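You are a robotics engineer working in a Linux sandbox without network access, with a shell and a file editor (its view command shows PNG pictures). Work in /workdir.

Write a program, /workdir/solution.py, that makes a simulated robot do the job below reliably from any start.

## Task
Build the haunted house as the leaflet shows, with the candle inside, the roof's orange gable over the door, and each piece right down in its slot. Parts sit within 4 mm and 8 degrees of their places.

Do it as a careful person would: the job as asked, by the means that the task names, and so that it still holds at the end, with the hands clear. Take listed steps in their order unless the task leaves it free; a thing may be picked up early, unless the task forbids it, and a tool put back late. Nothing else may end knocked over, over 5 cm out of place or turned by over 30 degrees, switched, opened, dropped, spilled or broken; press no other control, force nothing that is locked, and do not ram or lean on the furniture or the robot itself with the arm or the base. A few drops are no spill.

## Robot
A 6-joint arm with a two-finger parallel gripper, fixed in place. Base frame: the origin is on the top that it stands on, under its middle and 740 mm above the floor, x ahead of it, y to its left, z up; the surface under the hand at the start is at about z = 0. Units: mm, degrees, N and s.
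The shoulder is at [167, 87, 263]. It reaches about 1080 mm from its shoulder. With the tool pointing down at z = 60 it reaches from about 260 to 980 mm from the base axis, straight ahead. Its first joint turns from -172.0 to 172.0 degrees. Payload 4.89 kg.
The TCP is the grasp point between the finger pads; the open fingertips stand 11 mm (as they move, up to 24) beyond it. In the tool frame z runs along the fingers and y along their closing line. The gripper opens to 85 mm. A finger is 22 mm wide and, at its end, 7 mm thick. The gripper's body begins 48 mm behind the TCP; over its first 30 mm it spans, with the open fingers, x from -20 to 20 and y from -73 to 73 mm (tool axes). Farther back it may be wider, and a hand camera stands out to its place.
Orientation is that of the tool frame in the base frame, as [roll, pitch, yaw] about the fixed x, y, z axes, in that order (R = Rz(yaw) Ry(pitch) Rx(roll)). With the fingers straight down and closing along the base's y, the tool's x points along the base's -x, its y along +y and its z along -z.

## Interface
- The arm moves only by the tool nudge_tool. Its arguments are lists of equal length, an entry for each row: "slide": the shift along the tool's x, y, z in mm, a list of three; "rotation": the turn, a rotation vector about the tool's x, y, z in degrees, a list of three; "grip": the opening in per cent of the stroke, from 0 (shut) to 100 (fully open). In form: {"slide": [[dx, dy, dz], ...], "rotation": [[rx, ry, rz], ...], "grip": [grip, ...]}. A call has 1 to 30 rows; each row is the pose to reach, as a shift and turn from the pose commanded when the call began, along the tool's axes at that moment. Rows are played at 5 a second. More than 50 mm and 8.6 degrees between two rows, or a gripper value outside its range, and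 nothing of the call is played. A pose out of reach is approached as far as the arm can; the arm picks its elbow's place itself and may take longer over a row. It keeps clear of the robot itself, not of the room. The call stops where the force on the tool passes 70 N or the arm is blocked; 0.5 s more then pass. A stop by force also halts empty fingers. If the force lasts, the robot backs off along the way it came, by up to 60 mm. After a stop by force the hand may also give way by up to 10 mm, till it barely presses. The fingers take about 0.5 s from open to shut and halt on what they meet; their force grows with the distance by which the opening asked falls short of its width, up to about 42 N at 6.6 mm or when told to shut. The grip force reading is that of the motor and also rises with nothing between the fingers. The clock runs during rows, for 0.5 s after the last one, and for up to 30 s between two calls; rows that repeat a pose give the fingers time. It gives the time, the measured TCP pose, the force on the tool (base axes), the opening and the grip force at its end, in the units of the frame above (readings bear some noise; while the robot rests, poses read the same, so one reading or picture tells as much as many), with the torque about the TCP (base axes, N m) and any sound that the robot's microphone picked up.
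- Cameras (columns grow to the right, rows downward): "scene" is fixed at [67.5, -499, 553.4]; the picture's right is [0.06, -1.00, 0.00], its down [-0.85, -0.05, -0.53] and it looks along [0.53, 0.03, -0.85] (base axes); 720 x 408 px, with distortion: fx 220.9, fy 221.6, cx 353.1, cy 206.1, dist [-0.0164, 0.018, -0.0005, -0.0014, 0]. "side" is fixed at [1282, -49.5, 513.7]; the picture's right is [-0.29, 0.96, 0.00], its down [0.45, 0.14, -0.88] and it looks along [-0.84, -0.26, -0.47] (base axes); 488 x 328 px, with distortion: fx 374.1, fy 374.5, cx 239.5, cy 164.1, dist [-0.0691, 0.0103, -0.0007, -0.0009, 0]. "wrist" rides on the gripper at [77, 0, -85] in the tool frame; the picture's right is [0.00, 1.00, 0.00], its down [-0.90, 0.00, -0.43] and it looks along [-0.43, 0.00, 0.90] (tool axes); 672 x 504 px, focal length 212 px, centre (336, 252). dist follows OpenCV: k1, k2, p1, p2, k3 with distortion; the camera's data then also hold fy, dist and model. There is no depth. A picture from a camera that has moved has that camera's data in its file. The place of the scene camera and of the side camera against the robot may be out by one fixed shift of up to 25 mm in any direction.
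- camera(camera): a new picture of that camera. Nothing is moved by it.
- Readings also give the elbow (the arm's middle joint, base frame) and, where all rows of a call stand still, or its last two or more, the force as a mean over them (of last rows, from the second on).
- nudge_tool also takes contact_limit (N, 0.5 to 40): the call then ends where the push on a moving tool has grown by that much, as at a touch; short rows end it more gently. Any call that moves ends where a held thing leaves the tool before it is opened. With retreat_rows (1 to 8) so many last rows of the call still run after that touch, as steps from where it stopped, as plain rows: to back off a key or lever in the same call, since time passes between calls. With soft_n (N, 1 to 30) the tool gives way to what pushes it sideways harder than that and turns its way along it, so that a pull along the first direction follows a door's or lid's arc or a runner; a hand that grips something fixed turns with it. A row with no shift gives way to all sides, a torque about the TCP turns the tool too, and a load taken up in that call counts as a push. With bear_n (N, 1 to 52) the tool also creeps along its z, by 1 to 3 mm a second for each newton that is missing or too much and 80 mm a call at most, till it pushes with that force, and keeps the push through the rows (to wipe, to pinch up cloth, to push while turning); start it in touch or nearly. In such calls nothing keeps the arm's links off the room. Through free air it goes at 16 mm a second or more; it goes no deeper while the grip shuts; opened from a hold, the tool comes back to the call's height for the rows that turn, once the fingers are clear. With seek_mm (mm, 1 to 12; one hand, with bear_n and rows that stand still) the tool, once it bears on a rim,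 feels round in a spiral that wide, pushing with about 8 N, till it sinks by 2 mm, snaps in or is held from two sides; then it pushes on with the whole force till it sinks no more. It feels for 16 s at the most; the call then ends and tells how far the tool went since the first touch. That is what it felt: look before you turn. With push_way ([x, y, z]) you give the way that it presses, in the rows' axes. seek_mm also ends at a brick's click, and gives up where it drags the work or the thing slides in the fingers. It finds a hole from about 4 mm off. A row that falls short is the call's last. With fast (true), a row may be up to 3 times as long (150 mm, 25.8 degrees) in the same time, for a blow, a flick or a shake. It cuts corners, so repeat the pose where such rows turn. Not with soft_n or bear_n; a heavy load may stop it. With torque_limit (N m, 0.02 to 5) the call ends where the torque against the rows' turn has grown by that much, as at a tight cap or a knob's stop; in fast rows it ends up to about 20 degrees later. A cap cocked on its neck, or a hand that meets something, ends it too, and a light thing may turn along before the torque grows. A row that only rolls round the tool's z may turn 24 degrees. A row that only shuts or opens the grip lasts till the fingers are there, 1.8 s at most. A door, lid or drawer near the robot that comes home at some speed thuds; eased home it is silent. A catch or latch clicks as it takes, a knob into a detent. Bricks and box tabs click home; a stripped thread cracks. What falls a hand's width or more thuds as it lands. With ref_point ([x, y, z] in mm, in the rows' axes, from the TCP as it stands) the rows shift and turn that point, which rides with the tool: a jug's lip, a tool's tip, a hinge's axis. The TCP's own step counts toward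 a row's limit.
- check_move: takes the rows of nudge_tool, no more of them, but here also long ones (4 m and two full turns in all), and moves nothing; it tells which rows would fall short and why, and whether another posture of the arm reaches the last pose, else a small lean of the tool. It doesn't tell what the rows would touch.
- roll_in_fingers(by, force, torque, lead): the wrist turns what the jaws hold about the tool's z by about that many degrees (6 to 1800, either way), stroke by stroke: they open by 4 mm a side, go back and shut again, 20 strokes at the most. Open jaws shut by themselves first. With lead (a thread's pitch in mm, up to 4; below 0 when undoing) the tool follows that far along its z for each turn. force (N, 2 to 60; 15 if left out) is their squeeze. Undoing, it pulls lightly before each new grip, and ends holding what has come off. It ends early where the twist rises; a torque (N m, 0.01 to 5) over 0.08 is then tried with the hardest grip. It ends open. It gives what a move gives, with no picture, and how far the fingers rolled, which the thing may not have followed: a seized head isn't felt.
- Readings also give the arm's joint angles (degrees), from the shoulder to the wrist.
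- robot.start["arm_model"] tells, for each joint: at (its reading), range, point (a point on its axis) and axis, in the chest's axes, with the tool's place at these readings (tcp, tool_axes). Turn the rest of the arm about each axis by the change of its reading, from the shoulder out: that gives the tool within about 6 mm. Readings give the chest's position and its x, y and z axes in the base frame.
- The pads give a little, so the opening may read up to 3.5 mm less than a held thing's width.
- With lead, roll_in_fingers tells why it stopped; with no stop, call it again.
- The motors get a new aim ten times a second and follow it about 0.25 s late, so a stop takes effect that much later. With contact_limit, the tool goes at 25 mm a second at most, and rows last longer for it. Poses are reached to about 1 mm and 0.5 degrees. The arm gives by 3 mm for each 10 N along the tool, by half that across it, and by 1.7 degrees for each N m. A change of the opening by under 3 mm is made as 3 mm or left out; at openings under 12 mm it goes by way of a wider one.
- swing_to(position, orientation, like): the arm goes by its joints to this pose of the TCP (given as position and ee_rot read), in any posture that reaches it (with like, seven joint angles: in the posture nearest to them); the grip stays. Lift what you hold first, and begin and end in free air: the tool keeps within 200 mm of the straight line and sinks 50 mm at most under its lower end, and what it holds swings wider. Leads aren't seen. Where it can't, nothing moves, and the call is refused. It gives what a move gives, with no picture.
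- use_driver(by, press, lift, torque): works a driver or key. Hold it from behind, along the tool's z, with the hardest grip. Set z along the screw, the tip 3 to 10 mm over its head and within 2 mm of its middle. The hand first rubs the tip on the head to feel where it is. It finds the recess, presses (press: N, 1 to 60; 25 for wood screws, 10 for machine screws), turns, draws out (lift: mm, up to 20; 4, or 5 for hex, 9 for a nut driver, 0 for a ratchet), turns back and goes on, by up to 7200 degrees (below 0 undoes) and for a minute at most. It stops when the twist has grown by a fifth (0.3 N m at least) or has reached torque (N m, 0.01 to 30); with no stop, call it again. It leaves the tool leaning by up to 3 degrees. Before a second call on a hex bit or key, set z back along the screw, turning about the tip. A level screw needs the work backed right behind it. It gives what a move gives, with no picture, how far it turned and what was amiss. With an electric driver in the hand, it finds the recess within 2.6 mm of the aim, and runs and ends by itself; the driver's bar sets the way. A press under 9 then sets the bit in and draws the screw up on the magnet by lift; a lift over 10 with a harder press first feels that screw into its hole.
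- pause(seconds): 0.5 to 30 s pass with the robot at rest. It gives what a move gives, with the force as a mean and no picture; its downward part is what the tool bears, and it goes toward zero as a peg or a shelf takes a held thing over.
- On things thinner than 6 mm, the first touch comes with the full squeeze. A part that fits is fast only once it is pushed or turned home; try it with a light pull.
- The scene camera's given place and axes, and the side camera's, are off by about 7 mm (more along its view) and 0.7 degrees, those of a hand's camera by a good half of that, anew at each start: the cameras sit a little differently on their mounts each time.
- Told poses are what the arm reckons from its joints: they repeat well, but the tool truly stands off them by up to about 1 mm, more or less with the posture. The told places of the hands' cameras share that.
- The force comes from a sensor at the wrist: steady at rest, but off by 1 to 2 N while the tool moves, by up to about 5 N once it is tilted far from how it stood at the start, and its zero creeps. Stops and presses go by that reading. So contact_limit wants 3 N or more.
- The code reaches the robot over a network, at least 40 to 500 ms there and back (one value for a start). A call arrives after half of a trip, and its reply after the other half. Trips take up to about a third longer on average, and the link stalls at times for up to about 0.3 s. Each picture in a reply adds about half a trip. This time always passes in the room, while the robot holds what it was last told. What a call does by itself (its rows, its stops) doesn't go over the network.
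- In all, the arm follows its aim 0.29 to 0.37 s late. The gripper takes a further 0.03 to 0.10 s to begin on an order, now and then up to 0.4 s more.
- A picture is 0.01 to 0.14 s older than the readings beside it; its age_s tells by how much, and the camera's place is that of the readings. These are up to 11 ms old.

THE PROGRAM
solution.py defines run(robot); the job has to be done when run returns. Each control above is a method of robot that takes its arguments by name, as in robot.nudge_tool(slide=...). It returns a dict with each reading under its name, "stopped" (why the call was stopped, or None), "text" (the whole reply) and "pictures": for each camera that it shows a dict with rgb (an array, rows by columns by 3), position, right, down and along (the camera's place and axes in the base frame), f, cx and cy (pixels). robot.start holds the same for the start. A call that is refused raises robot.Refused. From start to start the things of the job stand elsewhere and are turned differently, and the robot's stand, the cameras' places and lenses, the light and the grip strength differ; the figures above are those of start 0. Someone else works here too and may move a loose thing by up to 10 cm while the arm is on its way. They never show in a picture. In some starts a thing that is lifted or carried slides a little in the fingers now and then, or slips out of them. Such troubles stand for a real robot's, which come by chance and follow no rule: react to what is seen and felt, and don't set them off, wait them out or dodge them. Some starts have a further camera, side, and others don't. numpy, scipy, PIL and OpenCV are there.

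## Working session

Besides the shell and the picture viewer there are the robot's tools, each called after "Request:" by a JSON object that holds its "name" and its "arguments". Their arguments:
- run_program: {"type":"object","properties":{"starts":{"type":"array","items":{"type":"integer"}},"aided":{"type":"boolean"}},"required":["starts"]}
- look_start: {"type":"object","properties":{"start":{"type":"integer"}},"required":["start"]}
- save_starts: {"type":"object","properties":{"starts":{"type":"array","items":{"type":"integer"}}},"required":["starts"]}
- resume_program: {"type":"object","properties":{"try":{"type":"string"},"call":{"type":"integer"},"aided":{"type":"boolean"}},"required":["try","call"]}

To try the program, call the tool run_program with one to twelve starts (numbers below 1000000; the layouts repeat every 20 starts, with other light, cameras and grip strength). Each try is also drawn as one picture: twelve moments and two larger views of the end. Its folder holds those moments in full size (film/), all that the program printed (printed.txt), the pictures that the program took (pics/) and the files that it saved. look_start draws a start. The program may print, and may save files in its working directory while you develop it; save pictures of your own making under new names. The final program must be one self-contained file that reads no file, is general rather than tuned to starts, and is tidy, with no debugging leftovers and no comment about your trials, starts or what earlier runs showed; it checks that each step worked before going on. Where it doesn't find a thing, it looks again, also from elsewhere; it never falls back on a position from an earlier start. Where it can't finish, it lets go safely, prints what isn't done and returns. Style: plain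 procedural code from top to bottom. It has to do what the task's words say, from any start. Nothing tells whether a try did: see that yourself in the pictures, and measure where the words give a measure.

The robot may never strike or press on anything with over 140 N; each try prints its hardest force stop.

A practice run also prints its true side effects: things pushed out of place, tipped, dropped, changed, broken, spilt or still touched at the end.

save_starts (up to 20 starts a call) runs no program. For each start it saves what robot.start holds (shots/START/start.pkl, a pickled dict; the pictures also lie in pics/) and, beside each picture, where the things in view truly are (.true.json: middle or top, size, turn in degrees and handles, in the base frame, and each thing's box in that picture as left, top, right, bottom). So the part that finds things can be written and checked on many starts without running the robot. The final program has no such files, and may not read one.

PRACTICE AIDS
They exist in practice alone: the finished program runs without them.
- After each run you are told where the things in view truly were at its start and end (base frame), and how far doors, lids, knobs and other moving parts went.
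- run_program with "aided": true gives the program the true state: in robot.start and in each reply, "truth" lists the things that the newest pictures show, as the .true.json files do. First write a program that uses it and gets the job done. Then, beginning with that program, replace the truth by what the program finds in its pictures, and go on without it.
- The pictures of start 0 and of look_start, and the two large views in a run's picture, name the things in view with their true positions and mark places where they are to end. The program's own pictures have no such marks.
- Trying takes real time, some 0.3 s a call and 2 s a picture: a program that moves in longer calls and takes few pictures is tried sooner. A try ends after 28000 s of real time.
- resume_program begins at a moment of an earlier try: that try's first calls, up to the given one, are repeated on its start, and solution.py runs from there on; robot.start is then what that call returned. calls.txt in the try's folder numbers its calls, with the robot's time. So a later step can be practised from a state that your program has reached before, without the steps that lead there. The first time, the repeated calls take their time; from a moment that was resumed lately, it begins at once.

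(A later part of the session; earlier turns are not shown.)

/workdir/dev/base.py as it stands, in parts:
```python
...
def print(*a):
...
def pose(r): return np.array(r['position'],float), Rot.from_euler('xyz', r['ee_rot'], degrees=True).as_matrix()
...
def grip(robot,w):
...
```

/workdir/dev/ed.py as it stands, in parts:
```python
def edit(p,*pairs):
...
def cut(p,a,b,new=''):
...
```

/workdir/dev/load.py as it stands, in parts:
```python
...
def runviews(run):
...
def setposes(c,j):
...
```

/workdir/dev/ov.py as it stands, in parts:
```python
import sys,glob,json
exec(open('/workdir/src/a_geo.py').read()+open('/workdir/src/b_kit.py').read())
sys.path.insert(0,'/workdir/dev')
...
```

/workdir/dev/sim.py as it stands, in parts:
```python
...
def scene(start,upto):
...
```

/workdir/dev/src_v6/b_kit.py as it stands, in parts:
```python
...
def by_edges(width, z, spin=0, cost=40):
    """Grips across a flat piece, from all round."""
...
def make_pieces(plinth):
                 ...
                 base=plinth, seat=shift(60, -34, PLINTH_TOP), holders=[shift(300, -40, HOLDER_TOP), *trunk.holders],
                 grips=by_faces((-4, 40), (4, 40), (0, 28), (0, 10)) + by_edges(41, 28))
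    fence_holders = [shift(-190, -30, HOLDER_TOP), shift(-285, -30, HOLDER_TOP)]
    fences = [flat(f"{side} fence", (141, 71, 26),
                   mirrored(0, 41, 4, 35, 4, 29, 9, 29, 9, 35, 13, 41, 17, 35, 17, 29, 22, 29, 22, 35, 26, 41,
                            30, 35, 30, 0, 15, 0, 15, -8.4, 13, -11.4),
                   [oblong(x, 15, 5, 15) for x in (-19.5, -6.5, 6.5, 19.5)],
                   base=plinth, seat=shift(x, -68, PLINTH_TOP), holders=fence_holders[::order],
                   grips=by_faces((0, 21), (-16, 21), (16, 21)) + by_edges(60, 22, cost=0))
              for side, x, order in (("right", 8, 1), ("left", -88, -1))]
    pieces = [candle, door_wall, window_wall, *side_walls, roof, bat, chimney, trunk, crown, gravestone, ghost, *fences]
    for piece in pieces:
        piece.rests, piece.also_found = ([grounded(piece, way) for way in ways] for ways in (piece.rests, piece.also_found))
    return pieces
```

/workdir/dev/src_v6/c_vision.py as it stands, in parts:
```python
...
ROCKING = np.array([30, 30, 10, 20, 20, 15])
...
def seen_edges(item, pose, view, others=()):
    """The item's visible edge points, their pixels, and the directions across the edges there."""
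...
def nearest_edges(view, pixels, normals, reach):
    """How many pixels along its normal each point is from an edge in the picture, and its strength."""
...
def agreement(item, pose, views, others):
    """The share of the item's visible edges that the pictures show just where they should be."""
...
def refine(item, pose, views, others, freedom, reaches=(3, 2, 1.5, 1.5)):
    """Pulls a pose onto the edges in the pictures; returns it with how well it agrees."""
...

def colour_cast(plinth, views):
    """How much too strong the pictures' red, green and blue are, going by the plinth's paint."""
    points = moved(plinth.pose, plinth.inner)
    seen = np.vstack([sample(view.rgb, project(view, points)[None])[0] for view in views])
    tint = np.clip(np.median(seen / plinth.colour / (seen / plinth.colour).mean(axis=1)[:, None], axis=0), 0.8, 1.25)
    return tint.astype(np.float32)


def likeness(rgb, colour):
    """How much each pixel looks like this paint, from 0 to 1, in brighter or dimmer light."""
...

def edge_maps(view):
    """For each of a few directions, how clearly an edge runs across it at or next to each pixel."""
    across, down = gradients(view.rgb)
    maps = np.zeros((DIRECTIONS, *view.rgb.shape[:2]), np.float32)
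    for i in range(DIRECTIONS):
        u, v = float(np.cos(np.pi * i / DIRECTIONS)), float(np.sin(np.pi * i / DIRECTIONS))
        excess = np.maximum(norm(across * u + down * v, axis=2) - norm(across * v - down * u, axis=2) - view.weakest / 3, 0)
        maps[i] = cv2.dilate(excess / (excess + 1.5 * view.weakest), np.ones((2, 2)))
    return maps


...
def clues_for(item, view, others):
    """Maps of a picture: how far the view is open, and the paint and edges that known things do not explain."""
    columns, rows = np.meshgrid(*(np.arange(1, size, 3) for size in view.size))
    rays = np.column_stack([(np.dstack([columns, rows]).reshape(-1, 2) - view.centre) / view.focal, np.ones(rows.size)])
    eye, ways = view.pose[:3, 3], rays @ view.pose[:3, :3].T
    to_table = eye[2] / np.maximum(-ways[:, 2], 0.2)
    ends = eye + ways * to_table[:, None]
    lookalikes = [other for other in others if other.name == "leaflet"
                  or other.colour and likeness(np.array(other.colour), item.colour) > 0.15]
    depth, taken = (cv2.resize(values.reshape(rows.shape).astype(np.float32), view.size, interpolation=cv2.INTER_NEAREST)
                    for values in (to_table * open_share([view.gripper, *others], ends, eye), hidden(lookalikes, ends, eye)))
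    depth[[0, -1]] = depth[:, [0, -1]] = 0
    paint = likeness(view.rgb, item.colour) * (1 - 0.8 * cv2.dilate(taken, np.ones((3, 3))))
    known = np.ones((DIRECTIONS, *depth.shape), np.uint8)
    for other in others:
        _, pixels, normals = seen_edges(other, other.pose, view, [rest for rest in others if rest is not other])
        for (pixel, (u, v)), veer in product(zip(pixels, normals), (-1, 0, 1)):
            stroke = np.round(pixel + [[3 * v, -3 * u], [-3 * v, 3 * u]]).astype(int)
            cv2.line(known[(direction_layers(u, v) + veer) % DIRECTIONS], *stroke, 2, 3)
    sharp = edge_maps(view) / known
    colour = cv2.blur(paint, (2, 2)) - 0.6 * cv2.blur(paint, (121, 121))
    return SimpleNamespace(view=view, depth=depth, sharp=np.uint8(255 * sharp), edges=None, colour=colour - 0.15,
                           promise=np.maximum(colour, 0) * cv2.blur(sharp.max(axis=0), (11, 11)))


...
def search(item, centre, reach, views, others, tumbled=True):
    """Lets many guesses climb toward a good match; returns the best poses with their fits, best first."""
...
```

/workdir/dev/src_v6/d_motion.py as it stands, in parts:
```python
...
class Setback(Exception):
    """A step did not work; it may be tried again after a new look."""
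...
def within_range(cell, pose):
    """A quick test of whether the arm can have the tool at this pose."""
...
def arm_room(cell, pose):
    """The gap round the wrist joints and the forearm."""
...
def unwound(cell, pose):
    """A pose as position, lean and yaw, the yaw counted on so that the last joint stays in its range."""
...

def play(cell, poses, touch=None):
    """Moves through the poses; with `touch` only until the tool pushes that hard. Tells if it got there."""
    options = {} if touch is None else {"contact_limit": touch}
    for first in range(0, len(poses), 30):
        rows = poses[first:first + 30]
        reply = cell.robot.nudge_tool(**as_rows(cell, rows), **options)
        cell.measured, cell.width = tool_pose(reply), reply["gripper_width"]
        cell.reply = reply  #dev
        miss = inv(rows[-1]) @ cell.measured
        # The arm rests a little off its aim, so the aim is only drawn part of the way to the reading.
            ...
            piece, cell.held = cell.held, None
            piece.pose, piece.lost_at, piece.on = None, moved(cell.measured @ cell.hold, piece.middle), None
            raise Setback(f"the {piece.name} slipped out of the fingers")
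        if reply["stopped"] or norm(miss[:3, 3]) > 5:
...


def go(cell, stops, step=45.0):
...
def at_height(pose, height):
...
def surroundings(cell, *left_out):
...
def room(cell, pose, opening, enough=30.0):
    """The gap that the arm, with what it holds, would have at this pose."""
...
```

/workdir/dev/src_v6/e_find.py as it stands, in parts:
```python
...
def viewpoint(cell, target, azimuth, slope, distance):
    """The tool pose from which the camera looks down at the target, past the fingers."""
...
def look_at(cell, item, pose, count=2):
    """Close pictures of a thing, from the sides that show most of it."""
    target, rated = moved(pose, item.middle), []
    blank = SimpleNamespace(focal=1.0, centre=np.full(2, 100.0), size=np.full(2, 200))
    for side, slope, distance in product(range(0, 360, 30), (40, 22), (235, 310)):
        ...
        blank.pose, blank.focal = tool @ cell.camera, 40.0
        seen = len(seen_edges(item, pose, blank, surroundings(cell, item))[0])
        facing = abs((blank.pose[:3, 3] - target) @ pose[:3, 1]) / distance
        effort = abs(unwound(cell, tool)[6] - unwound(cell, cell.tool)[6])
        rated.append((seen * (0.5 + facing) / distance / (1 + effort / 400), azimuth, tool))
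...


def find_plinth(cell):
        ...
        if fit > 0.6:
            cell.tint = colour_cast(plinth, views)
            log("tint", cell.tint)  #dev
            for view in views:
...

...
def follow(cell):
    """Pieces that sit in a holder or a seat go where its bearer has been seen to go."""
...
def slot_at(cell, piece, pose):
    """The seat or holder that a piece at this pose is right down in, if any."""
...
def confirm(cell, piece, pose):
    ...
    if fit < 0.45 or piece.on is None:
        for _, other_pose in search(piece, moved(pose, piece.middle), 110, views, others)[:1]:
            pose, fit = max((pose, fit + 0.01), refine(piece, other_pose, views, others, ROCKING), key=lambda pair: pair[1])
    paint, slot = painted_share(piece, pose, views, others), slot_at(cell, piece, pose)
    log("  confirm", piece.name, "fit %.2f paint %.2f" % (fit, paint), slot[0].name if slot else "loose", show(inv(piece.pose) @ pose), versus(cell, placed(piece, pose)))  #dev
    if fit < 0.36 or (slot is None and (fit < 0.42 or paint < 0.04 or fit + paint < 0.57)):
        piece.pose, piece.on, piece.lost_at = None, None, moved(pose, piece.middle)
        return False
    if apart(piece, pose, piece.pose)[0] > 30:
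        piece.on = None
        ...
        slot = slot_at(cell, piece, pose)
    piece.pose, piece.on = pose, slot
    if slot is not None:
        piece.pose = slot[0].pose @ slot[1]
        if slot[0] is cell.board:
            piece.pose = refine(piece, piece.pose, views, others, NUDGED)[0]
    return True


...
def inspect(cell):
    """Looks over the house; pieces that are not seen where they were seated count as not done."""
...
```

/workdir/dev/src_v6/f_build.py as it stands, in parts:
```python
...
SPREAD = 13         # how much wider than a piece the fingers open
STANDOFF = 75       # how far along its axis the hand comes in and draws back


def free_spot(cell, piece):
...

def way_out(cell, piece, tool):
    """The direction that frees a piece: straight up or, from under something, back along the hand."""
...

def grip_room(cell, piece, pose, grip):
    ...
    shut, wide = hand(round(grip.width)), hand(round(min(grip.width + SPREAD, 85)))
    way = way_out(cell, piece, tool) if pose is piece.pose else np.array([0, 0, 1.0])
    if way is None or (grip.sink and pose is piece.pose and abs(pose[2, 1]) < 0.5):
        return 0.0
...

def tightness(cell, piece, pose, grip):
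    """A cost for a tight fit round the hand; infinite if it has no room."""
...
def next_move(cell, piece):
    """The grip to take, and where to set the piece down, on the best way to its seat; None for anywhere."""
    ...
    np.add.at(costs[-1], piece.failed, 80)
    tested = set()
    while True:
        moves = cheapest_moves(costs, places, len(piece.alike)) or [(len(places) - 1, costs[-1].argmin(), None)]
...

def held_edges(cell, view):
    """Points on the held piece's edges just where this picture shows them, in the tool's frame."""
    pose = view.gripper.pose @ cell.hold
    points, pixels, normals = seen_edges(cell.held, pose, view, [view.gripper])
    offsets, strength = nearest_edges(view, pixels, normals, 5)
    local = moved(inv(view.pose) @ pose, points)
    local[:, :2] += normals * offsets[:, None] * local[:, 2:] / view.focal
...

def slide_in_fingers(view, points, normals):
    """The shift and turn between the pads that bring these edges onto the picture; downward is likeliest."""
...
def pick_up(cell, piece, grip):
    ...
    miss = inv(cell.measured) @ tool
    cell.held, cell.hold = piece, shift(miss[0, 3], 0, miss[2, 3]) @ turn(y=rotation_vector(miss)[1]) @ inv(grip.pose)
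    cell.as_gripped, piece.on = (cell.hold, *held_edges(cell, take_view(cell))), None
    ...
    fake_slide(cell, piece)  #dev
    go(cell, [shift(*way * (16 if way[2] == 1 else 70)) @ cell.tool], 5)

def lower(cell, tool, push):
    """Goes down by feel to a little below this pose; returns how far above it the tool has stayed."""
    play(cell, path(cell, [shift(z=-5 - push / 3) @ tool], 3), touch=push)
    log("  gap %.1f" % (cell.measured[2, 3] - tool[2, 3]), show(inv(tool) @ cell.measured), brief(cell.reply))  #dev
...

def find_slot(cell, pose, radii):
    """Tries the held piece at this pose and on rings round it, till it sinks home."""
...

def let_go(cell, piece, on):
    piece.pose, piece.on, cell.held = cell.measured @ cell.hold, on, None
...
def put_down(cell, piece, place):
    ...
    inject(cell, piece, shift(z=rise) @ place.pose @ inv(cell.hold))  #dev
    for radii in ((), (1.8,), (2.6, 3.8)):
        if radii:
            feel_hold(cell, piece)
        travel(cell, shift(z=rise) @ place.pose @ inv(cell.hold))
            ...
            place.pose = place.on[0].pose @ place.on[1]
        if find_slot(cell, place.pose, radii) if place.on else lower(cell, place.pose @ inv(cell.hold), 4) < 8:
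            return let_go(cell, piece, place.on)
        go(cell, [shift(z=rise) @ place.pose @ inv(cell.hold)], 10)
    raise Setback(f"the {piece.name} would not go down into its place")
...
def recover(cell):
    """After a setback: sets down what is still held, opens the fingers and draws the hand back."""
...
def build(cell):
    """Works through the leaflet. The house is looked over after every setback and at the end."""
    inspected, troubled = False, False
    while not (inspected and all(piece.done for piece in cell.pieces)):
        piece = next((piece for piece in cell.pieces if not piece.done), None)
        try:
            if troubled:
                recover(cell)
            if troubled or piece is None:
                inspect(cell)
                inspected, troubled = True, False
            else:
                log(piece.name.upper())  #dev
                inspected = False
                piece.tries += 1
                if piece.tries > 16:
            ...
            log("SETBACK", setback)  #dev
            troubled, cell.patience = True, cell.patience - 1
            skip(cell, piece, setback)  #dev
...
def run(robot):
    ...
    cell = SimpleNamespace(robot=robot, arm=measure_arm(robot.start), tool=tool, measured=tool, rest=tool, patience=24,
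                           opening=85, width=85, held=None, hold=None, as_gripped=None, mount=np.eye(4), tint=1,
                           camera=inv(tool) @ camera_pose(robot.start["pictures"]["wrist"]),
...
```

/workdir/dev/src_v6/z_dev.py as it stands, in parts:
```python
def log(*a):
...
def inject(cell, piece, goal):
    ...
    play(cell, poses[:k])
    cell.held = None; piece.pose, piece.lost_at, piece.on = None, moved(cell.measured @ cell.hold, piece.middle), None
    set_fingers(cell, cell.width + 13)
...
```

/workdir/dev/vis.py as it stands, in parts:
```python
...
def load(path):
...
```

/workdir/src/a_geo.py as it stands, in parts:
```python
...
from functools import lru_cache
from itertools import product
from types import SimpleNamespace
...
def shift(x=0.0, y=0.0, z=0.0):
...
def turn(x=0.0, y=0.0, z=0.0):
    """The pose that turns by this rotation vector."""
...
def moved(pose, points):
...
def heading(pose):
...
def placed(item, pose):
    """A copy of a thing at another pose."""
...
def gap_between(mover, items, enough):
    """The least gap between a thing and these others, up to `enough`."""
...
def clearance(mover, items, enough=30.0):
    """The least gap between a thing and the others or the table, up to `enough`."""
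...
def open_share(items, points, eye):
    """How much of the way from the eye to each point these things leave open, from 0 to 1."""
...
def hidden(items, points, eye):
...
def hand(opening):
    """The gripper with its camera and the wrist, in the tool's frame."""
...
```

```bash
cd /workdir; python - <<'E'
exec(open('dev/ed.py').read())
edit('a_geo.py',("from itertools import product","from itertools import islice, product"))
cut('f_build.py','def way_out(','def tightness(','''def lifting(way, step):
    """Shifts along a way out, and from its end straight up."""
    return [shift(*way * share) for share in (0.3, 0.6)] + [shift(z=rise) @ shift(*way) for rise in range(0, 180, step)]


def ways_out(cell, piece):
    """The moves after which a piece can be lifted: straight up or, from under something, to a side."""
    others = surroundings(cell, piece)
    sideways = [moved(turn(z=side) @ turn(y=slope), np.array([0, 0, length]))
                for length in (20, 45, 80) for slope in (45, 78) for side in range(0, 360, 45)]
    for margin in (6, 2.5):
        needs = [gap_between(piece, [item], margin) - 1.5 for item in others]

        def free(way):
            return all(gap_between(placed(piece, move @ piece.pose), [item], margin) > need
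                       for move in lifting(way, 12) for item, need in zip(others, needs))

        if piece.on is not None or free(UP):
            return [UP]
        if ways := list(islice(filter(free, sideways), 5)):
            return ways
    raise Setback(f"the {piece.name} is caught under something")


def lifting_room(cell, piece, tool, width, way):
    """The least gap round the shut hand as it takes a piece out this way."""
    others = surroundings(cell, piece)
    return min(clearance(placed(hand(round(width)), move @ tool), others, 8) for move in [np.eye(4), *lifting(way, 30)[1:]])


def grip_room(cell, piece, pose, grip):
    """The least gap round the hand as it comes in, shuts on a piece at this pose, and lifts it."""
    tool, others = shift(z=grip.sink) @ pose @ grip.pose, surroundings(cell, piece)
    wide, picking = hand(round(min(grip.width + SPREAD, 85))), pose is piece.pose
    if grip.sink and picking and abs(pose[2, 1]) < 0.5:
        return 0.0
    least = arm_room(cell, tool) / 2
    for back, rise in ((0, 0), (10, 0), (25, 0), (45, 0), (STANDOFF, 0), (STANDOFF, 40), (STANDOFF, 80)):
        if least > 0:
            least = min(least, clearance(placed(wide, shift(z=rise) @ tool @ shift(z=-back)), others, 8))
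    for back in (0, 15, 35):
        if least > 0:
            body = placed(wide, grip.pose @ shift(z=-back))
            least = min(least, gap_between(body, [placed(piece, np.eye(4))], 8) + 2)
    if least > 0:
        least = min(least, max(lifting_room(cell, piece, tool, grip.width, way) for way in (piece.ways if picking else [UP])))
    return least


''')
edit('f_build.py',
("STANDOFF = 75       # how far along its axis the hand comes in and draws back\n","STANDOFF = 75       # how far along its axis the hand comes in and draws back\nUP = np.array([0, 0, 16.0])\n"),
("    tested = set()\n    while True:","    piece.ways, tested = ways_out(cell, piece), set()\n    while True:"),
("    way = way_out(cell, piece, tool)\n    travel","    way = max(piece.ways, key=lambda way: lifting_room(cell, piece, shift(z=grip.sink) @ tool, grip.width, way))\n    travel"),
("    go(cell, [shift(*way * (16 if way[2] == 1 else 70)) @ cell.tool], 5)","    if way is not UP: log('  way out', way.round())  #dev\n    go(cell, [shift(*way) @ cell.tool], 5)"),
)
cut('f_build.py','def held_edges(','def slide_in_fingers','''def held_edges(cell, view):
    """Points on the held piece's edges just where this picture shows them, and the directions across them."""
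    return edges_as_seen(cell.held, view.gripper.pose @ cell.hold, view)[1:]


''')
edit('c_vision.py',('''def colour_cast(''','''def edges_as_seen(item, pose, view):
    """An item's edge points in the tool's frame, as drawn and as the picture shows them, with their normals."""
    points, pixels, normals = seen_edges(item, pose, view, [view.gripper])
    offsets, strength = nearest_edges(view, pixels, normals, 5)
    drawn = moved(inv(view.pose) @ pose, points)
    seen = drawn + np.insert(normals, 2, 0, axis=1) * offsets[:, None] * drawn[:, 2:] / view.focal
    return *(moved(inv(view.gripper.pose) @ view.pose, local)[strength > 0] for local in (drawn, seen)), normals[strength > 0]


def off_centre(views):
    """How far along the tool's y the middle between the pads is seen from the TCP."""
    drawn, seen, normals = map(np.vstack, zip(*(edges_as_seen(view.gripper, view.gripper.pose, view) for view in views)))
    pads = (drawn[:, 2] > -25) & (abs(normals[:, 0]) > 0.8)
    sides = [(seen - drawn)[pads & (drawn[:, 1] * side > 0), 1] for side in (-1, 1)]
    return np.mean([np.median(side) for side in sides]) if min(map(len, sides)) > 5 else 0.0


def colour_cast('''))
edit('e_find.py',('''            cell.tint = colour_cast(plinth, views)
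            log("tint", cell.tint)  #dev''','''            cell.tint, cell.off_centre = colour_cast(plinth, views), off_centre(views)
            log("tint", cell.tint, "off centre %.2f" % cell.off_centre)  #dev'''))
edit('f_build.py',("shift(miss[0, 3], 0, miss[2, 3])","shift(miss[0, 3], cell.off_centre, miss[2, 3])"),("mount=np.eye(4), tint=1,","mount=np.eye(4), tint=1, off_centre=0,"))
E
export OMP_NUM_THREADS=1 OPENBLAS_NUM_THREADS=1; cat > dev/t17.py <<'E'
exec(open('/workdir/dev/load.py').read())
for f in sorted(glob.glob('/workdir/runs/0*/log.txt')):
    run=f.split('/')[-2]
    if int(run[:3])<27: continue
    try: V=runviews(run)
    except Exception as e: continue
    W=[v.load() for v in V[:6]]
    print(run,'%.2f'%off_centre(W),np.round([off_centre([w]) for w in W],1))
E
python dev/t17.py
```

```text
027_start80 0.26 [0.3 0.4 0.3 0.3 0.3 0.2]
027_start82 0.37 [0.4 0.3 0.4 0.4 0.3 0.3]
027_start84 0.45 [0.5 0.5 0.5 0.4 0.4 0.4]
027_start92 0.16 [0.2 0.2 0.2 0.2 0.2 0.1]
028_start101 0.28 [0.3 0.3 0.3 0.3 0.  0.3]
028_start103 0.38 [0.4 0.4 0.4 0.4 0.4 0.4]
030_start142 0.24 [0.2 0.4 0.3 0.3 0.2 0.2]
030_start144 0.23 [0.3 0.2 0.3 0.2 0.2 0.2]
030_start145 0.33 [0.3 0.3 0.4 0.3 0.3 0.3]
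030_start149 0.51 [0.1 0.6 0.6 0.2 0.4 0.5]
030_start151 0.28 [ 0.3  0.3  0.3  0.1 -0.1  0.3]
030_start152 0.67 [0.7 0.7 0.7 0.3 0.4 0.7]
030_start155 0.54 [0.5 0.5 0.6 0.5 0.4 0.4]
030_start157 0.08 [0.1 0.1 0.1 0.1 0.1 0. ]
```

```bash
cd /workdir; python - <<'E'
exec(open('dev/ed.py').read())
cut('f_build.py','def find_slot(','def let_go(','''def touch_down(cell, tool, push):
    """Lifts the held piece a little, moves it over this pose and lowers it by feel."""
    height = cell.tool[2, 3] + 5
    go(cell, [at_height(cell.tool, height), at_height(tool, height)], 10)
    return lower(cell, tool, push)


def find_slot(cell, pose, radius, count):
    """Tries the held piece lightly on a ring round this pose, then presses it in where it has sunk deepest."""
    offsets = [moved(turn(z=heading(pose) + 360 * i / count), np.array([radius, 0, 0])) for i in range(count)]
    tools, gaps = [shift(*offset) @ pose @ inv(cell.hold) for offset in offsets], []
    for tool in tools:
        gaps.append(touch_down(cell, tool, 5))
        if gaps[-1] < 1.5:
            return True
    return touch_down(cell, tools[np.argmin(gaps)], 14) < 4


''')
edit('f_build.py',
("shift(z=-5 - push / 3) @ tool], 3), touch=push)","shift(z=-5 - push / 3) @ tool], 2), touch=push)"),
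("""    for radii in ((), (1.8,), (2.6, 3.8)):
        if radii:
""","""    for rings in ([(0, 1)], [(0, 1), (1.3, 4)], [(2, 8), (3.4, 8)]):
        if len(rings) > 1:
"""),
("""        if find_slot(cell, place.pose, radii) if place.on else lower(cell, place.pose @ inv(cell.hold), 4) < 8:
            return let_go(cell, piece, place.on)
""","""            if any(find_slot(cell, place.pose, *ring) for ring in rings):
                return let_go(cell, piece, place.on)
        elif lower(cell, place.pose @ inv(cell.hold), 4) < 8:
            return let_go(cell, piece, None)
"""),
("""    inspected, troubled = False, False
""","""    inspected = False
"""),
("""            if troubled:
                recover(cell)
            if troubled or piece is None:
                inspect(cell)
                inspected, troubled = True, False
""","""            if cell.troubled:
                recover(cell)
            if cell.troubled or piece is None:
                inspect(cell)
                inspected, cell.troubled = True, False
"""),
("            troubled, cell.patience = True","            cell.troubled, cell.patience = True"),
('"""Works through the leaflet. The house is looked over after every setback and at the end."""','"""Works through the leaflet. The house is looked over after every setback or thud, and at the end."""'),
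("off_centre=0,","off_centre=0, troubled=False,"),
)
edit('d_motion.py',("        cell.reply = reply  #dev\n","        cell.troubled |= \"thud\" in reply[\"text\"]\n        cell.reply = reply  #dev\n"),
("""            piece.pose, piece.lost_at, piece.on = None, moved(cell.measured @ cell.hold, piece.middle), None
""","""            lose(cell, piece, cell.measured @ cell.hold)
"""),
("def play(cell",'''def lose(cell, piece, pose):
    """Notes that a piece, with any that it bears, is no longer at this pose where it was last known."""
    for lost in [piece] + [rider for rider in cell.pieces if rider.on is not None and rider.on[0] is piece]:
        lost.pose, lost.on, lost.done, lost.lost_at = None, None, False, moved(pose, piece.middle)


def play(cell'''))
edit('e_find.py',
("""        for _, other_pose in search(piece, moved(pose, piece.middle), 110, views, others)[:1]:
            pose, fit = max((pose, fit + 0.01), refine(piece, other_pose, views, others, ROCKING), key=lambda pair: pair[1])
""","""        trust = 0.1 if fit > 0.28 and piece.on is not None and slot_at(cell, piece, pose) else 0.01
        for _, other_pose in search(piece, moved(pose, piece.middle), 110, views, others)[:1]:
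            pose, fit = max((pose, fit + trust), refine(piece, other_pose, views, others, ROCKING), key=lambda pair: pair[1])
"""),
("""        piece.pose, piece.on, piece.lost_at = None, None, moved(pose, piece.middle)
        return False
""","""        lose(cell, piece, piece.pose)
        return False
"""),
("""    piece.pose, piece.on = pose, slot
    if slot is not None:""","""    piece.pose, piece.on = pose, slot
    for rider in cell.pieces:
        if rider.on is not None and rider.on[0] is piece and agreement(rider, pose @ rider.on[1], views, [piece]) < 0.25:
            lose(cell, rider, rider.pose)
    follow(cell)
    if slot is not None:"""),
("""        seen = len(seen_edges(item, pose, blank, surroundings(cell, item))[0])
        facing = abs((blank.pose[:3, 3] - target) @ pose[:3, 1]) / distance
""","""        eye, points = blank.pose[:3, 3], moved(pose, seen_edges(item, pose, blank, others)[0])
        seen = len(points) - 0.6 * hidden(lookalikes(item, others), 2 * points - eye, eye).sum()
        facing = abs((eye - target) @ pose[:3, 1]) / distance
"""),
("    target, rated = moved(pose, item.middle), []\n","    target, others, rated = moved(pose, item.middle), surroundings(cell, item), []\n"),
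('"""Close pictures of a thing, from the sides that show most of it."""','"""Close pictures of a thing, from the sides that show most of it against a clear background."""'),
)
edit('c_vision.py',("""    lookalikes = [other for other in others if other.name == "leaflet"
                  or other.colour and likeness(np.array(other.colour), item.colour) > 0.15]
    depth, taken = (cv2.resize(values.reshape(rows.shape).astype(np.float32), view.size, interpolation=cv2.INTER_NEAREST)
                    for values in (to_table * open_share([view.gripper, *others], ends, eye), hidden(lookalikes, ends, eye)))
""","""    maps = to_table * open_share([view.gripper, *others], ends, eye), hidden(lookalikes(item, others), ends, eye)
    depth, taken = (cv2.resize(np.float32(values.reshape(rows.shape)), view.size, interpolation=cv2.INTER_NEAREST)
                    for values in maps)
"""),
("def edge_maps(view):",'''def lookalikes(item, others):
    """The things that an item does not stand out against."""
    return [other for other in others
            if other.name == "leaflet" or other.colour and likeness(np.array(other.colour), item.colour) > 0.15]


def edge_maps(view):'''))
edit('b_kit.py',("by_edges(60, 22, cost=0)","by_edges(60, 19, cost=0)"))
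E
export OMP_NUM_THREADS=1 OPENBLAS_NUM_THREADS=1; cat > dev/t18.py <<'E'
exec(open('/workdir/dev/sim.py').read())
c=scene(0,'candle')
for p in c.pieces: print(p.name,[o.name for o in lookalikes(p,c.things) if o is not p and o.name!='leaflet'])
def look_from(cell,cands,count):
    used=[]
    for a,pose in cands:
        if len(used)==count: break
        if any(abs((a-o+180)%360-180)<55 for o in used) or not within_range(cell,pose) or room(cell,pose,85)<30: continue
        used.append(a)
    return [round((a-heading(cell.board.pose))%360) for a in used]
c=scene(0,'candle');c.tool=c.rest
for p in c.pieces:
    a=look_at(c,p,p.pose);p.on=(p.base,p.seat);follow(c);t=time.time();b=look_at(c,p,p.pose);print(p.name,a,b,'%.1f'%(time.time()-t))
V=runviews('030_start144');c=scene(4,'left fence');setposes(c,V[103].j);p=c.by['right fence'];p.on=None
t=time.time();print(ways_out(c,p),time.time()-t);c.held=None
log=print;t=time.time();next_move(c,p);print(time.time()-t)
E
python dev/t18.py
```

```text
candle ['gravestone', 'ghost']
door wall []
window wall ['stand', 'roof', 'bat', 'gravestone', 'ghost']
right wall ['left wall']
left wall ['right wall']
roof ['stand', 'window wall', 'bat', 'gravestone']
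bat ['stand', 'window wall', 'roof', 'gravestone']
chimney []
trunk ['crown']
crown ['trunk']
gravestone ['stand', 'candle', 'window wall', 'roof', 'ghost']
ghost ['candle', 'window wall', 'gravestone']
right fence ['crown', 'left fence']
left fence ['crown', 'right fence']
candle [240, 0] [270, 90] 0.2
door wall [270, 90] [270, 90] 0.4
window wall [270, 60] [270, 90] 0.4
right wall [270, 90] [0, 180] 0.3
left wall [270, 60] [210, 0] 0.3
roof [240, 300] [240, 300] 0.3
bat [270, 90] [90, 270] 0.2
chimney [270, 330] [300, 240] 0.2
trunk [270, 120] [270, 90] 0.3
crown [270, 120] [0, 150] 0.3
gravestone [270, 90] [270, 90] 0.2
ghost [270, 210] [270, 330] 0.2
right fence [270, 330] [270, 330] 0.3
left fence [270, 330] [270, 210] 0.3
[array([3.14018492e-15, 1.41421356e+01, 1.41421356e+01]), array([13.83309603, 13.83309603,  4.15823382]), array([4.34384795e-15, 1.95629520e+01, 4.15823382e+00]), array([22.5       , 22.5       , 31.81980515]), array([7.06541606e-15, 3.18198052e+01, 3.18198052e+01])] 0.24607205390930176
  plan right fence tested 493 4 [(20, 444, 16, 'table', 'w29', 'lean 1 0', 'room 3.3 4.0'), (16, 664, 1, 'seat', 'w59', 'lean 57 33', 'room 4.0 6.8')]
15.196594476699829
```

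```bash
cd /workdir; export OMP_NUM_THREADS=1 OPENBLAS_NUM_THREADS=1; cat > dev/t19.py <<'E'
exec(open('/workdir/dev/sim.py').read())
c=scene(0,'chimney');c.tool=c.rest;p=c.by['bat'];others=surroundings(c,p);pose=p.pose;target=moved(pose,p.middle)
blank = SimpleNamespace(focal=40.0, centre=np.full(2, 100.0), size=np.full(2, 200))
for side in range(0,360,30):
  for slope in (40,22):
    tool=viewpoint(c,target,heading(c.board.pose)+side,slope,235);blank.pose=tool@c.camera
    eye, points = blank.pose[:3, 3], moved(pose, seen_edges(p, pose, blank, others)[0])
    print(side,slope,len(points),hidden(lookalikes(p,others),2*points-eye,eye).sum(),round(unwound(c,tool)[6]),within_range(c,tool),round(room(c,tool,85)))
E
python dev/t19.py
```

```text
0 40 54 14 180 True 30
0 22 48 36 180 True 30
30 40 76 17 210 True 30
30 22 70 41 210 True 30
60 40 55 4 240 True 30
60 22 90 26 240 True 30
90 40 90 4 270 True 30
90 22 98 18 270 True 30
120 40 55 4 300 False 30
120 22 89 25 300 True 30
150 40 75 17 -30 False 30
150 22 70 41 -30 False 30
180 40 54 14 0 True 30
180 22 48 36 0 True 30
210 40 75 26 30 True 30
210 22 70 60 30 True 30
240 40 55 40 60 True 30
240 22 89 79 60 True 30
270 40 90 82 90 True 30
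270 22 98 98 90 True 30
300 40 55 40 120 True 30
300 22 90 80 120 True 30
330 40 76 26 150 True 30
330 22 70 60 150 True 30
```

```bash
cd /workdir; sed -i 's/len(points) - 0.6 \* hidden/len(points) - 0.8 * hidden/' src/e_find.py; sed -i 's/    cell.held = None; piece.pose, piece.lost_at, piece.on = None, moved(cell.measured @ cell.hold, piece.middle), None/    cell.held = None; lose(cell, piece, cell.measured @ cell.hold)/' src/z_dev.py; python build.py dev; python -m pyflakes solution.py 2>&1 | head
```

```text
1654 lines
python3.13: No module named pyflakes
```

Request:
{"name": "run_program", "arguments": {"starts": [144,149,152,142,163,166,171,175], "aided": true}}

```text
start 144: the program ran to its end; ended at 1194 s after 705 calls; force stops 0; side effects: none; picture: runs/031_start144/film.png
truly, at the start (base frame, mm): house plinth middle [440.0, -304.0, 15.0], turned 180.0 degrees; door wall middle [655.0, -439.0, 80.0], turned 180.0 degrees; window wall middle [800.0, -439.0, 80.0], turned 180.0 degrees; side wall middle [655.0, -354.0, 45.0], turned 180.0 degrees; side wall middle [800.0, -354.0, 45.0], turned 180.0 degrees; flameless candle middle [636.0, -167.0, 32.0], turned -161.0 degrees; house roof middle [205.0, -409.0, 52.0], turned 180.0 degrees; chimney middle [728.0, -148.0, 12.0], turned 106.0 degrees; wooden bat middle [235.0, -264.0, 33.0], turned 180.0 degrees; tree trunk middle [65.0, -434.0, 55.0], turned 180.0 degrees; tree crown middle [65.0, -344.0, 68.0], turned -180.0 degrees; picket fence middle [630.0, -274.0, 33.0], turned 180.0 degrees; picket fence middle [725.0, -274.0, 33.0], turned 180.0 degrees; gravestone middle [815.0, -274.0, 33.0], turned 180.0 degrees; wooden ghost middle [140.0, -264.0, 40.0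], turned 180.0 degrees; haunted house leaflet middle [440.0, -594.0, 133.0], turned 180.0 degrees
truly, at the end (base frame, mm): house plinth middle [441.0, -304.0, 15.0], turned 180.0 degrees; door wall middle [482.0, -292.0, 86.0], turned 180.0 degrees; window wall middle [481.0, -367.0, 86.0], turned 180.0 degrees; side wall middle [438.0, -329.0, 63.0], turned 90.0 degrees; side wall middle [524.0, -330.0, 63.0], turned 90.0 degrees; flameless candle middle [481.0, -329.0, 38.0], turned -140.0 degrees; house roof middle [481.0, -330.0, 130.0], turned 180.0 degrees; chimney middle [482.0, -366.0, 189.0], turned -179.0 degrees; wooden bat middle [482.0, -290.0, 191.0], turned 180.0 degrees; tree trunk middle [362.0, -338.0, 61.0], turned 180.0 degrees; tree crown middle [362.0, -338.0, 86.0], turned 90.0 degrees; picket fence middle [433.0, -236.0, 39.0], turned 0.0 degrees; picket fence middle [530.0, -236.0, 39.0], turned 180.0 degrees; gravestone middle [342.0, -238.0, 39.0], turned 180.0 degrees; wooden ghost middle [382.0, -270.0, 46.0], turned 180.0 degrees; house board middle [440.0, -324.0, 9.0], turned -180.0 degrees
The house is built.

start 149: the program ran to its end; ended at 989 s after 589 calls; force stops 0; side effects: none; picture: runs/031_start149/film.png
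truly, at the start (base frame, mm): house plinth middle [440.0, -304.0, 15.0], turned 180.0 degrees; door wall middle [655.0, -439.0, 80.0], turned 180.0 degrees; window wall middle [800.0, -439.0, 80.0], turned -180.0 degrees; side wall middle [655.0, -354.0, 45.0], turned 180.0 degrees; side wall middle [800.0, -354.0, 45.0], turned 180.0 degrees; flameless candle middle [596.0, -151.0, 29.0], turned 29.0 degrees; house roof middle [205.0, -409.0, 52.0], turned 180.0 degrees; chimney middle [760.0, -181.0, 29.0], turned -19.0 degrees; wooden bat middle [235.0, -264.0, 33.0], turned 180.0 degrees; tree trunk middle [65.0, -434.0, 55.0], turned 180.0 degrees; tree crown middle [65.0, -344.0, 68.0], turned -180.0 degrees; picket fence middle [630.0, -274.0, 33.0], turned 180.0 degrees; picket fence middle [725.0, -274.0, 33.0], turned 180.0 degrees; gravestone middle [815.0, -274.0, 33.0], turned 180.0 degrees; wooden ghost middle [140.0, -264.0, 40.0], turned 180.0 degrees; house board middle [440.0, -324.0, 9.0], turned 180.0 degrees
truly, at the end (base frame, mm): house plinth middle [440.0, -305.0, 15.0], turned -180.0 degrees; door wall middle [480.0, -292.0, 86.0], turned -180.0 degrees; window wall middle [480.0, -368.0, 86.0], turned -180.0 degrees; side wall middle [437.0, -330.0, 63.0], turned 90.0 degrees; side wall middle [524.0, -330.0, 63.0], turned 90.0 degrees; flameless candle middle [480.0, -330.0, 38.0], turned 56.0 degrees; house roof middle [480.0, -331.0, 130.0], turned 180.0 degrees; chimney middle [481.0, -367.0, 189.0], turned 0.0 degrees; wooden bat middle [480.0, -291.0, 191.0], turned -180.0 degrees; tree trunk middle [361.0, -340.0, 61.0], turned 180.0 degrees; tree crown middle [362.0, -340.0, 86.0], turned 90.0 degrees; picket fence middle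 [432.0, -237.0, 39.0], turned 0.0 degrees; picket fence middle [528.0, -237.0, 39.0], turned 180.0 degrees; gravestone middle [340.0, -239.0, 39.0], turned 180.0 degrees; wooden ghost middle [380.0, -271.0, 46.0], turned 180.0 degrees; house board middle [440.0, -324.0, 9.0], turned 180.0 degrees
The house is built.

start 152: the program ran to its end; ended at 1858 s after 1240 calls; force stops 0; side effects: none; picture: runs/031_start152/film.png
truly, at the start (base frame, mm): house plinth middle [455.0, 25.0, 15.0], turned -135.0 degrees; door wall middle [703.0, 82.0, 80.0], turned -135.0 degrees; window wall middle [805.0, 184.0, 80.0], turned -135.0 degrees; side wall middle [643.0, 142.0, 45.0], turned -135.0 degrees; side wall middle [745.0, 245.0, 45.0], turned -135.0 degrees; flameless candle middle [439.0, 222.0, 30.0], turned 178.0 degrees; house roof middle [343.0, -224.0, 52.0], turned -45.0 degrees; chimney middle [632.0, 312.0, 29.0], turned 107.0 degrees; wooden bat middle [282.0, -91.0, 33.0], turned -135.0 degrees; tree trunk middle [282.0, -332.0, 55.0], turned -135.0 degrees; tree crown middle [218.0, -268.0, 68.0], turned -135.0 degrees; picket fence middle [569.0, 181.0, 33.0], turned -135.0 degrees; picket fence middle [636.0, 248.0, 33.0], turned -135.0 degrees; gravestone middle [699.0, 312.0, 33.0], turned -135.0 degrees; wooden ghost middle [215.0, -158.0, 40.0], turned -135.0 degrees; house board middle [470.0, 11.0, 9.0], turned -135.0 degrees
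truly, at the end (base frame, mm): house plinth middle [456.0, 25.0, 15.0], turned -135.0 degrees; door wall middle [475.0, 63.0, 86.0], turned -135.0 degrees; window wall middle [529.0, 9.0, 86.0], turned -135.0 degrees; side wall middle [472.0, 6.0, 63.0], turned 135.0 degrees; side wall middle [532.0, 66.0, 63.0], turned -45.0 degrees; flameless candle middle [502.0, 36.0, 38.0], turned 160.0 degrees; house roof middle [503.0, 36.0, 130.0], turned -135.0 degrees; chimney middle [528.0, 10.0, 189.0], turned 45.0 degrees; wooden bat middle [474.0, 64.0, 191.0], turned -135.0 degrees; tree trunk middle [425.0, -55.0, 61.0], turned -135.0 degrees; tree crown middle [264.0, -113.0, 9.0], turned -120.0 degrees; picket fence middle [402.0, 67.0, 39.0], turned 45.0 degrees; picket fence middle [470.0, 135.0, 39.0], turned -135.0 degrees; gravestone middle [339.0, 1.0, 39.0], turned -135.0 degrees; wooden ghost middle [390.0, 7.0, 46.0], turned -135.0 degrees; house board middle [470.0, 11.0, 9.0], turned -135.0 degrees
Setback: the left wall slipped out of the fingers.
Setback: the left wall slipped out of the fingers.
Setback: the crown slipped out of the fingers.
Setback: the fingers met something near the crown.
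Setback: the fingers met something near the crown.
Setback: the fingers met something near the crown.
Setback: the fingers met something near the crown.
Setback: the fingers met something near the crown.
Setback: the fingers met something near the crown.
Setback: the fingers met something near the crown.
The house is built.

start 142: the program ran to its end; ended at 1475 s after 911 calls; force stops 0; side effects: none; picture: runs/031_start142/film.png
truly, at the start (base frame, mm): house plinth middle [491.0, 61.0, 15.0], turned -135.0 degrees; door wall middle [738.0, 117.0, 80.0], turned -135.0 degrees; window wall middle [841.0, 220.0, 80.0], turned -135.0 degrees; side wall middle [678.0, 177.0, 45.0], turned -135.0 degrees; side wall middle [781.0, 280.0, 45.0], turned -135.0 degrees; flameless candle middle [536.0, 298.0, 32.0], turned -101.0 degrees; house roof middle [399.0, -180.0, 52.0], turned -135.0 degrees; chimney middle [748.0, 467.0, 11.0], turned -36.0 degrees; wooden bat middle [317.0, -56.0, 33.0], turned -135.0 degrees; tree trunk middle [317.0, -296.0, 55.0], turned -135.0 degrees; tree crown middle [254.0, -233.0, 68.0], turned -135.0 degrees; picket fence middle [604.0, 216.0, 33.0], turned -135.0 degrees; picket fence middle [671.0, 284.0, 33.0], turned -135.0 degrees; gravestone middle [735.0, 347.0, 33.0], turned -135.0 degrees; wooden ghost middle [250.0, -123.0, 40.0], turned -135.0 degrees; house board middle [505.0, 47.0, 9.0], turned -135.0 degrees
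truly, at the end (base frame, mm): house plinth middle [490.0, 61.0, 15.0], turned -135.0 degrees; door wall middle [510.0, 98.0, 86.0], turned -135.0 degrees; window wall middle [563.0, 44.0, 86.0], turned -135.0 degrees; side wall middle [506.0, 41.0, 63.0], turned 135.0 degrees; side wall middle [567.0, 102.0, 63.0], turned 135.0 degrees; flameless candle middle [536.0, 71.0, 38.0], turned -85.0 degrees; house roof middle [536.0, 72.0, 130.0], turned -135.0 degrees; chimney middle [562.0, 47.0, 189.0], turned -135.0 degrees; wooden bat middle [508.0, 100.0, 191.0], turned -135.0 degrees; tree trunk middle [459.0, -20.0, 61.0], turned -135.0 degrees; tree crown middle [459.0, -20.0, 86.0], turned 135.0 degrees; picket fence middle [437.0, 103.0, 39.0], turned 45.0 degrees; picket fence middle [505.0, 171.0, 39.0], turned -135.0 degrees; gravestone middle [373.0, 37.0, 39.0], turned -135.0 degrees; wooden ghost middle [424.0, 42.0, 46.0], turned -135.0 degrees; house board middle [505.0, 47.0, 9.0], turned -135.0 degrees
Setback: the plinth is not where it was.
Setback: the right fence would not go down into its place.
The house is built.

start 163: the program ran to its end; ended at 1102 s after 605 calls; force stops 0; side effects: none; picture: runs/031_start163/film.png
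truly, at the start (base frame, mm): house plinth middle [440.0, -304.0, 15.0], turned -180.0 degrees; door wall middle [655.0, -439.0, 80.0], turned 180.0 degrees; window wall middle [800.0, -439.0, 80.0], turned -180.0 degrees; side wall middle [655.0, -354.0, 45.0], turned 180.0 degrees; side wall middle [800.0, -354.0, 45.0], turned 180.0 degrees; flameless candle middle [490.0, -183.0, 32.0], turned -155.0 degrees; house roof middle [205.0, -409.0, 52.0], turned 180.0 degrees; chimney middle [737.0, -124.0, 23.0], turned -116.0 degrees; wooden bat middle [235.0, -264.0, 33.0], turned 180.0 degrees; tree trunk middle [65.0, -434.0, 55.0], turned 180.0 degrees; tree crown middle [65.0, -344.0, 68.0], turned -180.0 degrees; picket fence middle [630.0, -274.0, 33.0], turned 180.0 degrees; picket fence middle [725.0, -274.0, 33.0], turned 180.0 degrees; gravestone middle [815.0, -274.0, 33.0], turned 180.0 degrees; wooden ghost middle [140.0, -264.0, 40.0], turned 180.0 degrees; haunted house leaflet middle [440.0, -594.0, 133.0], turned -180.0 degrees
truly, at the end (base frame, mm): house plinth middle [441.0, -304.0, 15.0], turned 180.0 degrees; door wall middle [481.0, -292.0, 86.0], turned 180.0 degrees; window wall middle [481.0, -368.0, 86.0], turned 180.0 degrees; side wall middle [438.0, -330.0, 63.0], turned 90.0 degrees; side wall middle [524.0, -330.0, 63.0], turned 90.0 degrees; flameless candle middle [481.0, -330.0, 38.0], turned -136.0 degrees; house roof middle [481.0, -330.0, 130.0], turned -180.0 degrees; chimney middle [481.0, -366.0, 189.0], turned 180.0 degrees; wooden bat middle [481.0, -290.0, 191.0], turned -180.0 degrees; tree trunk middle [361.0, -339.0, 61.0], turned 180.0 degrees; tree crown middle [361.0, -339.0, 86.0], turned 90.0 degrees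; picket fence middle [433.0, -237.0, 39.0], turned 0.0 degrees; picket fence middle [529.0, -237.0, 39.0], turned -180.0 degrees; gravestone middle [341.0, -238.0, 39.0], turned 180.0 degrees; wooden ghost middle [381.0, -271.0, 46.0], turned 180.0 degrees; house board middle [440.0, -324.0, 9.0], turned -180.0 degrees
The house is built.

start 166: the program ran to its end; ended at 1024 s after 602 calls; force stops 0; side effects: none; picture: runs/031_start166/film.png
truly, at the start (base frame, mm): house plinth middle [490.0, -254.0, 15.0], turned 180.0 degrees; door wall middle [705.0, -389.0, 80.0], turned 180.0 degrees; window wall middle [850.0, -389.0, 80.0], turned 180.0 degrees; side wall middle [705.0, -304.0, 45.0], turned 180.0 degrees; side wall middle [850.0, -304.0, 45.0], turned 180.0 degrees; flameless candle middle [710.0, -98.0, 29.0], turned 41.0 degrees; house roof middle [255.0, -359.0, 52.0], turned 180.0 degrees; chimney middle [733.0, -192.0, 29.0], turned 35.0 degrees; wooden bat middle [285.0, -214.0, 33.0], turned 180.0 degrees; tree trunk middle [115.0, -384.0, 55.0], turned 180.0 degrees; tree crown middle [115.0, -294.0, 68.0], turned -180.0 degrees; picket fence middle [680.0, -224.0, 33.0], turned 180.0 degrees; picket fence middle [775.0, -224.0, 33.0], turned 180.0 degrees; gravestone middle [865.0, -224.0, 33.0], turned 180.0 degrees; wooden ghost middle [190.0, -214.0, 40.0], turned 180.0 degrees; house board middle [490.0, -274.0, 9.0], turned 180.0 degrees
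truly, at the end (base frame, mm): house plinth middle [490.0, -254.0, 15.0], turned -180.0 degrees; door wall middle [530.0, -241.0, 86.0], turned 180.0 degrees; window wall middle [530.0, -317.0, 86.0], turned -180.0 degrees; side wall middle [486.0, -279.0, 63.0], turned 90.0 degrees; side wall middle [572.0, -279.0, 63.0], turned 90.0 degrees; flameless candle middle [530.0, -279.0, 38.0], turned 37.0 degrees; house roof middle [530.0, -279.0, 130.0], turned -180.0 degrees; chimney middle [530.0, -316.0, 189.0], turned 0.0 degrees; wooden bat middle [530.0, -239.0, 191.0], turned -180.0 degrees; tree trunk middle [411.0, -289.0, 61.0], turned -180.0 degrees; tree crown middle [410.0, -289.0, 86.0], turned 90.0 degrees; picket fence middle [481.0, -186.0, 39.0], turned 0.0 degrees; picket fence middle [578.0, -186.0, 39.0], turned 180.0 degrees; gravestone middle [390.0, -188.0, 39.0], turned 180.0 degrees; wooden ghost middle [430.0, -220.0, 46.0], turned -180.0 degrees; house board middle [490.0, -274.0, 9.0], turned 180.0 degrees
The house is built.

start 171: the program ran to its end; ended at 1148 s after 643 calls; force stops 0; side effects: none; picture: runs/031_start171/film.png
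truly, at the start (base frame, mm): house plinth middle [440.0, -304.0, 15.0], turned -180.0 degrees; door wall middle [655.0, -439.0, 80.0], turned -180.0 degrees; window wall middle [800.0, -439.0, 80.0], turned -180.0 degrees; side wall middle [655.0, -354.0, 45.0], turned -180.0 degrees; side wall middle [800.0, -354.0, 45.0], turned -180.0 degrees; flameless candle middle [550.0, -178.0, 32.0], turned -44.0 degrees; house roof middle [185.0, -396.0, 52.0], turned -94.0 degrees; chimney middle [881.0, -187.0, 23.0], turned 77.0 degrees; wooden bat middle [235.0, -264.0, 33.0], turned -180.0 degrees; tree trunk middle [65.0, -434.0, 55.0], turned -180.0 degrees; tree crown middle [65.0, -344.0, 68.0], turned -180.0 degrees; picket fence middle [630.0, -274.0, 33.0], turned -180.0 degrees; picket fence middle [725.0, -274.0, 33.0], turned -180.0 degrees; gravestone middle [815.0, -274.0, 33.0], turned -180.0 degrees; wooden ghost middle [140.0, -264.0, 40.0], turned -180.0 degrees; haunted house leaflet middle [440.0, -594.0, 133.0], turned -180.0 degrees
truly, at the end (base frame, mm): house plinth middle [440.0, -304.0, 15.0], turned -180.0 degrees; door wall middle [480.0, -291.0, 86.0], turned -180.0 degrees; window wall middle [480.0, -367.0, 86.0], turned -180.0 degrees; side wall middle [437.0, -329.0, 63.0], turned 90.0 degrees; side wall middle [523.0, -329.0, 63.0], turned 90.0 degrees; flameless candle middle [480.0, -329.0, 38.0], turned -94.0 degrees; house roof middle [480.0, -329.0, 130.0], turned -180.0 degrees; chimney middle [480.0, -365.0, 189.0], turned -1.0 degrees; wooden bat middle [480.0, -289.0, 191.0], turned -180.0 degrees; tree trunk middle [360.0, -339.0, 61.0], turned -180.0 degrees; tree crown middle [360.0, -339.0, 86.0], turned 90.0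 degrees; picket fence middle [432.0, -236.0, 39.0], turned 0.0 degrees; picket fence middle [528.0, -236.0, 39.0], turned -180.0 degrees; gravestone middle [339.0, -238.0, 39.0], turned 180.0 degrees; wooden ghost middle [379.0, -270.0, 46.0], turned -180.0 degrees; house board middle [440.0, -324.0, 9.0], turned -180.0 degrees
Setback: the fingers did not get the chimney.
The house is built.

start 175: the program ran to its end; ended at 1124 s after 677 calls; force stops 0; side effects: none; picture: runs/031_start175/film.png
truly, at the start (base frame, mm): house plinth middle [490.0, -254.0, 15.0], turned 180.0 degrees; door wall middle [705.0, -389.0, 80.0], turned 180.0 degrees; window wall middle [850.0, -389.0, 80.0], turned -180.0 degrees; side wall middle [705.0, -304.0, 45.0], turned 180.0 degrees; side wall middle [850.0, -304.0, 45.0], turned 180.0 degrees; flameless candle middle [520.0, -99.0, 29.0], turned 86.0 degrees; house roof middle [261.0, -339.0, 52.0], turned 21.0 degrees; chimney middle [776.0, -68.0, 23.0], turned 68.0 degrees; wooden bat middle [285.0, -214.0, 33.0], turned 180.0 degrees; tree trunk middle [115.0, -384.0, 55.0], turned 180.0 degrees; tree crown middle [115.0, -294.0, 68.0], turned -180.0 degrees; picket fence middle [680.0, -224.0, 33.0], turned 180.0 degrees; picket fence middle [775.0, -224.0, 33.0], turned 180.0 degrees; gravestone middle [865.0, -224.0, 33.0], turned 180.0 degrees; wooden ghost middle [190.0, -214.0, 40.0], turned 180.0 degrees; haunted house leaflet middle [506.0, -548.0, 133.0], turned 179.0 degrees
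truly, at the end (base frame, mm): house plinth middle [490.0, -254.0, 15.0], turned 180.0 degrees; door wall middle [530.0, -241.0, 86.0], turned -180.0 degrees; window wall middle [530.0, -317.0, 86.0], turned -180.0 degrees; side wall middle [487.0, -279.0, 63.0], turned -90.0 degrees; side wall middle [573.0, -279.0, 63.0], turned 90.0 degrees; flameless candle middle [530.0, -279.0, 38.0], turned 127.0 degrees; house roof middle [530.0, -279.0, 130.0], turned -180.0 degrees; chimney middle [530.0, -315.0, 189.0], turned 0.0 degrees; wooden bat middle [530.0, -239.0, 191.0], turned 180.0 degrees; tree trunk middle [411.0, -289.0, 61.0], turned 180.0 degrees; tree crown middle [410.0, -288.0, 86.0], turned 90.0 degrees; picket fence middle [482.0, -186.0, 39.0], turned 0.0 degrees; picket fence middle [578.0, -186.0, 39.0], turned 180.0 degrees; gravestone middle [390.0, -188.0, 39.0], turned 180.0 degrees; wooden ghost middle [430.0, -220.0, 46.0], turned 180.0 degrees; house board middle [490.0, -274.0, 9.0], turned 180.0 degrees
Setback: the right wall slipped out of the fingers.
The house is built.
```

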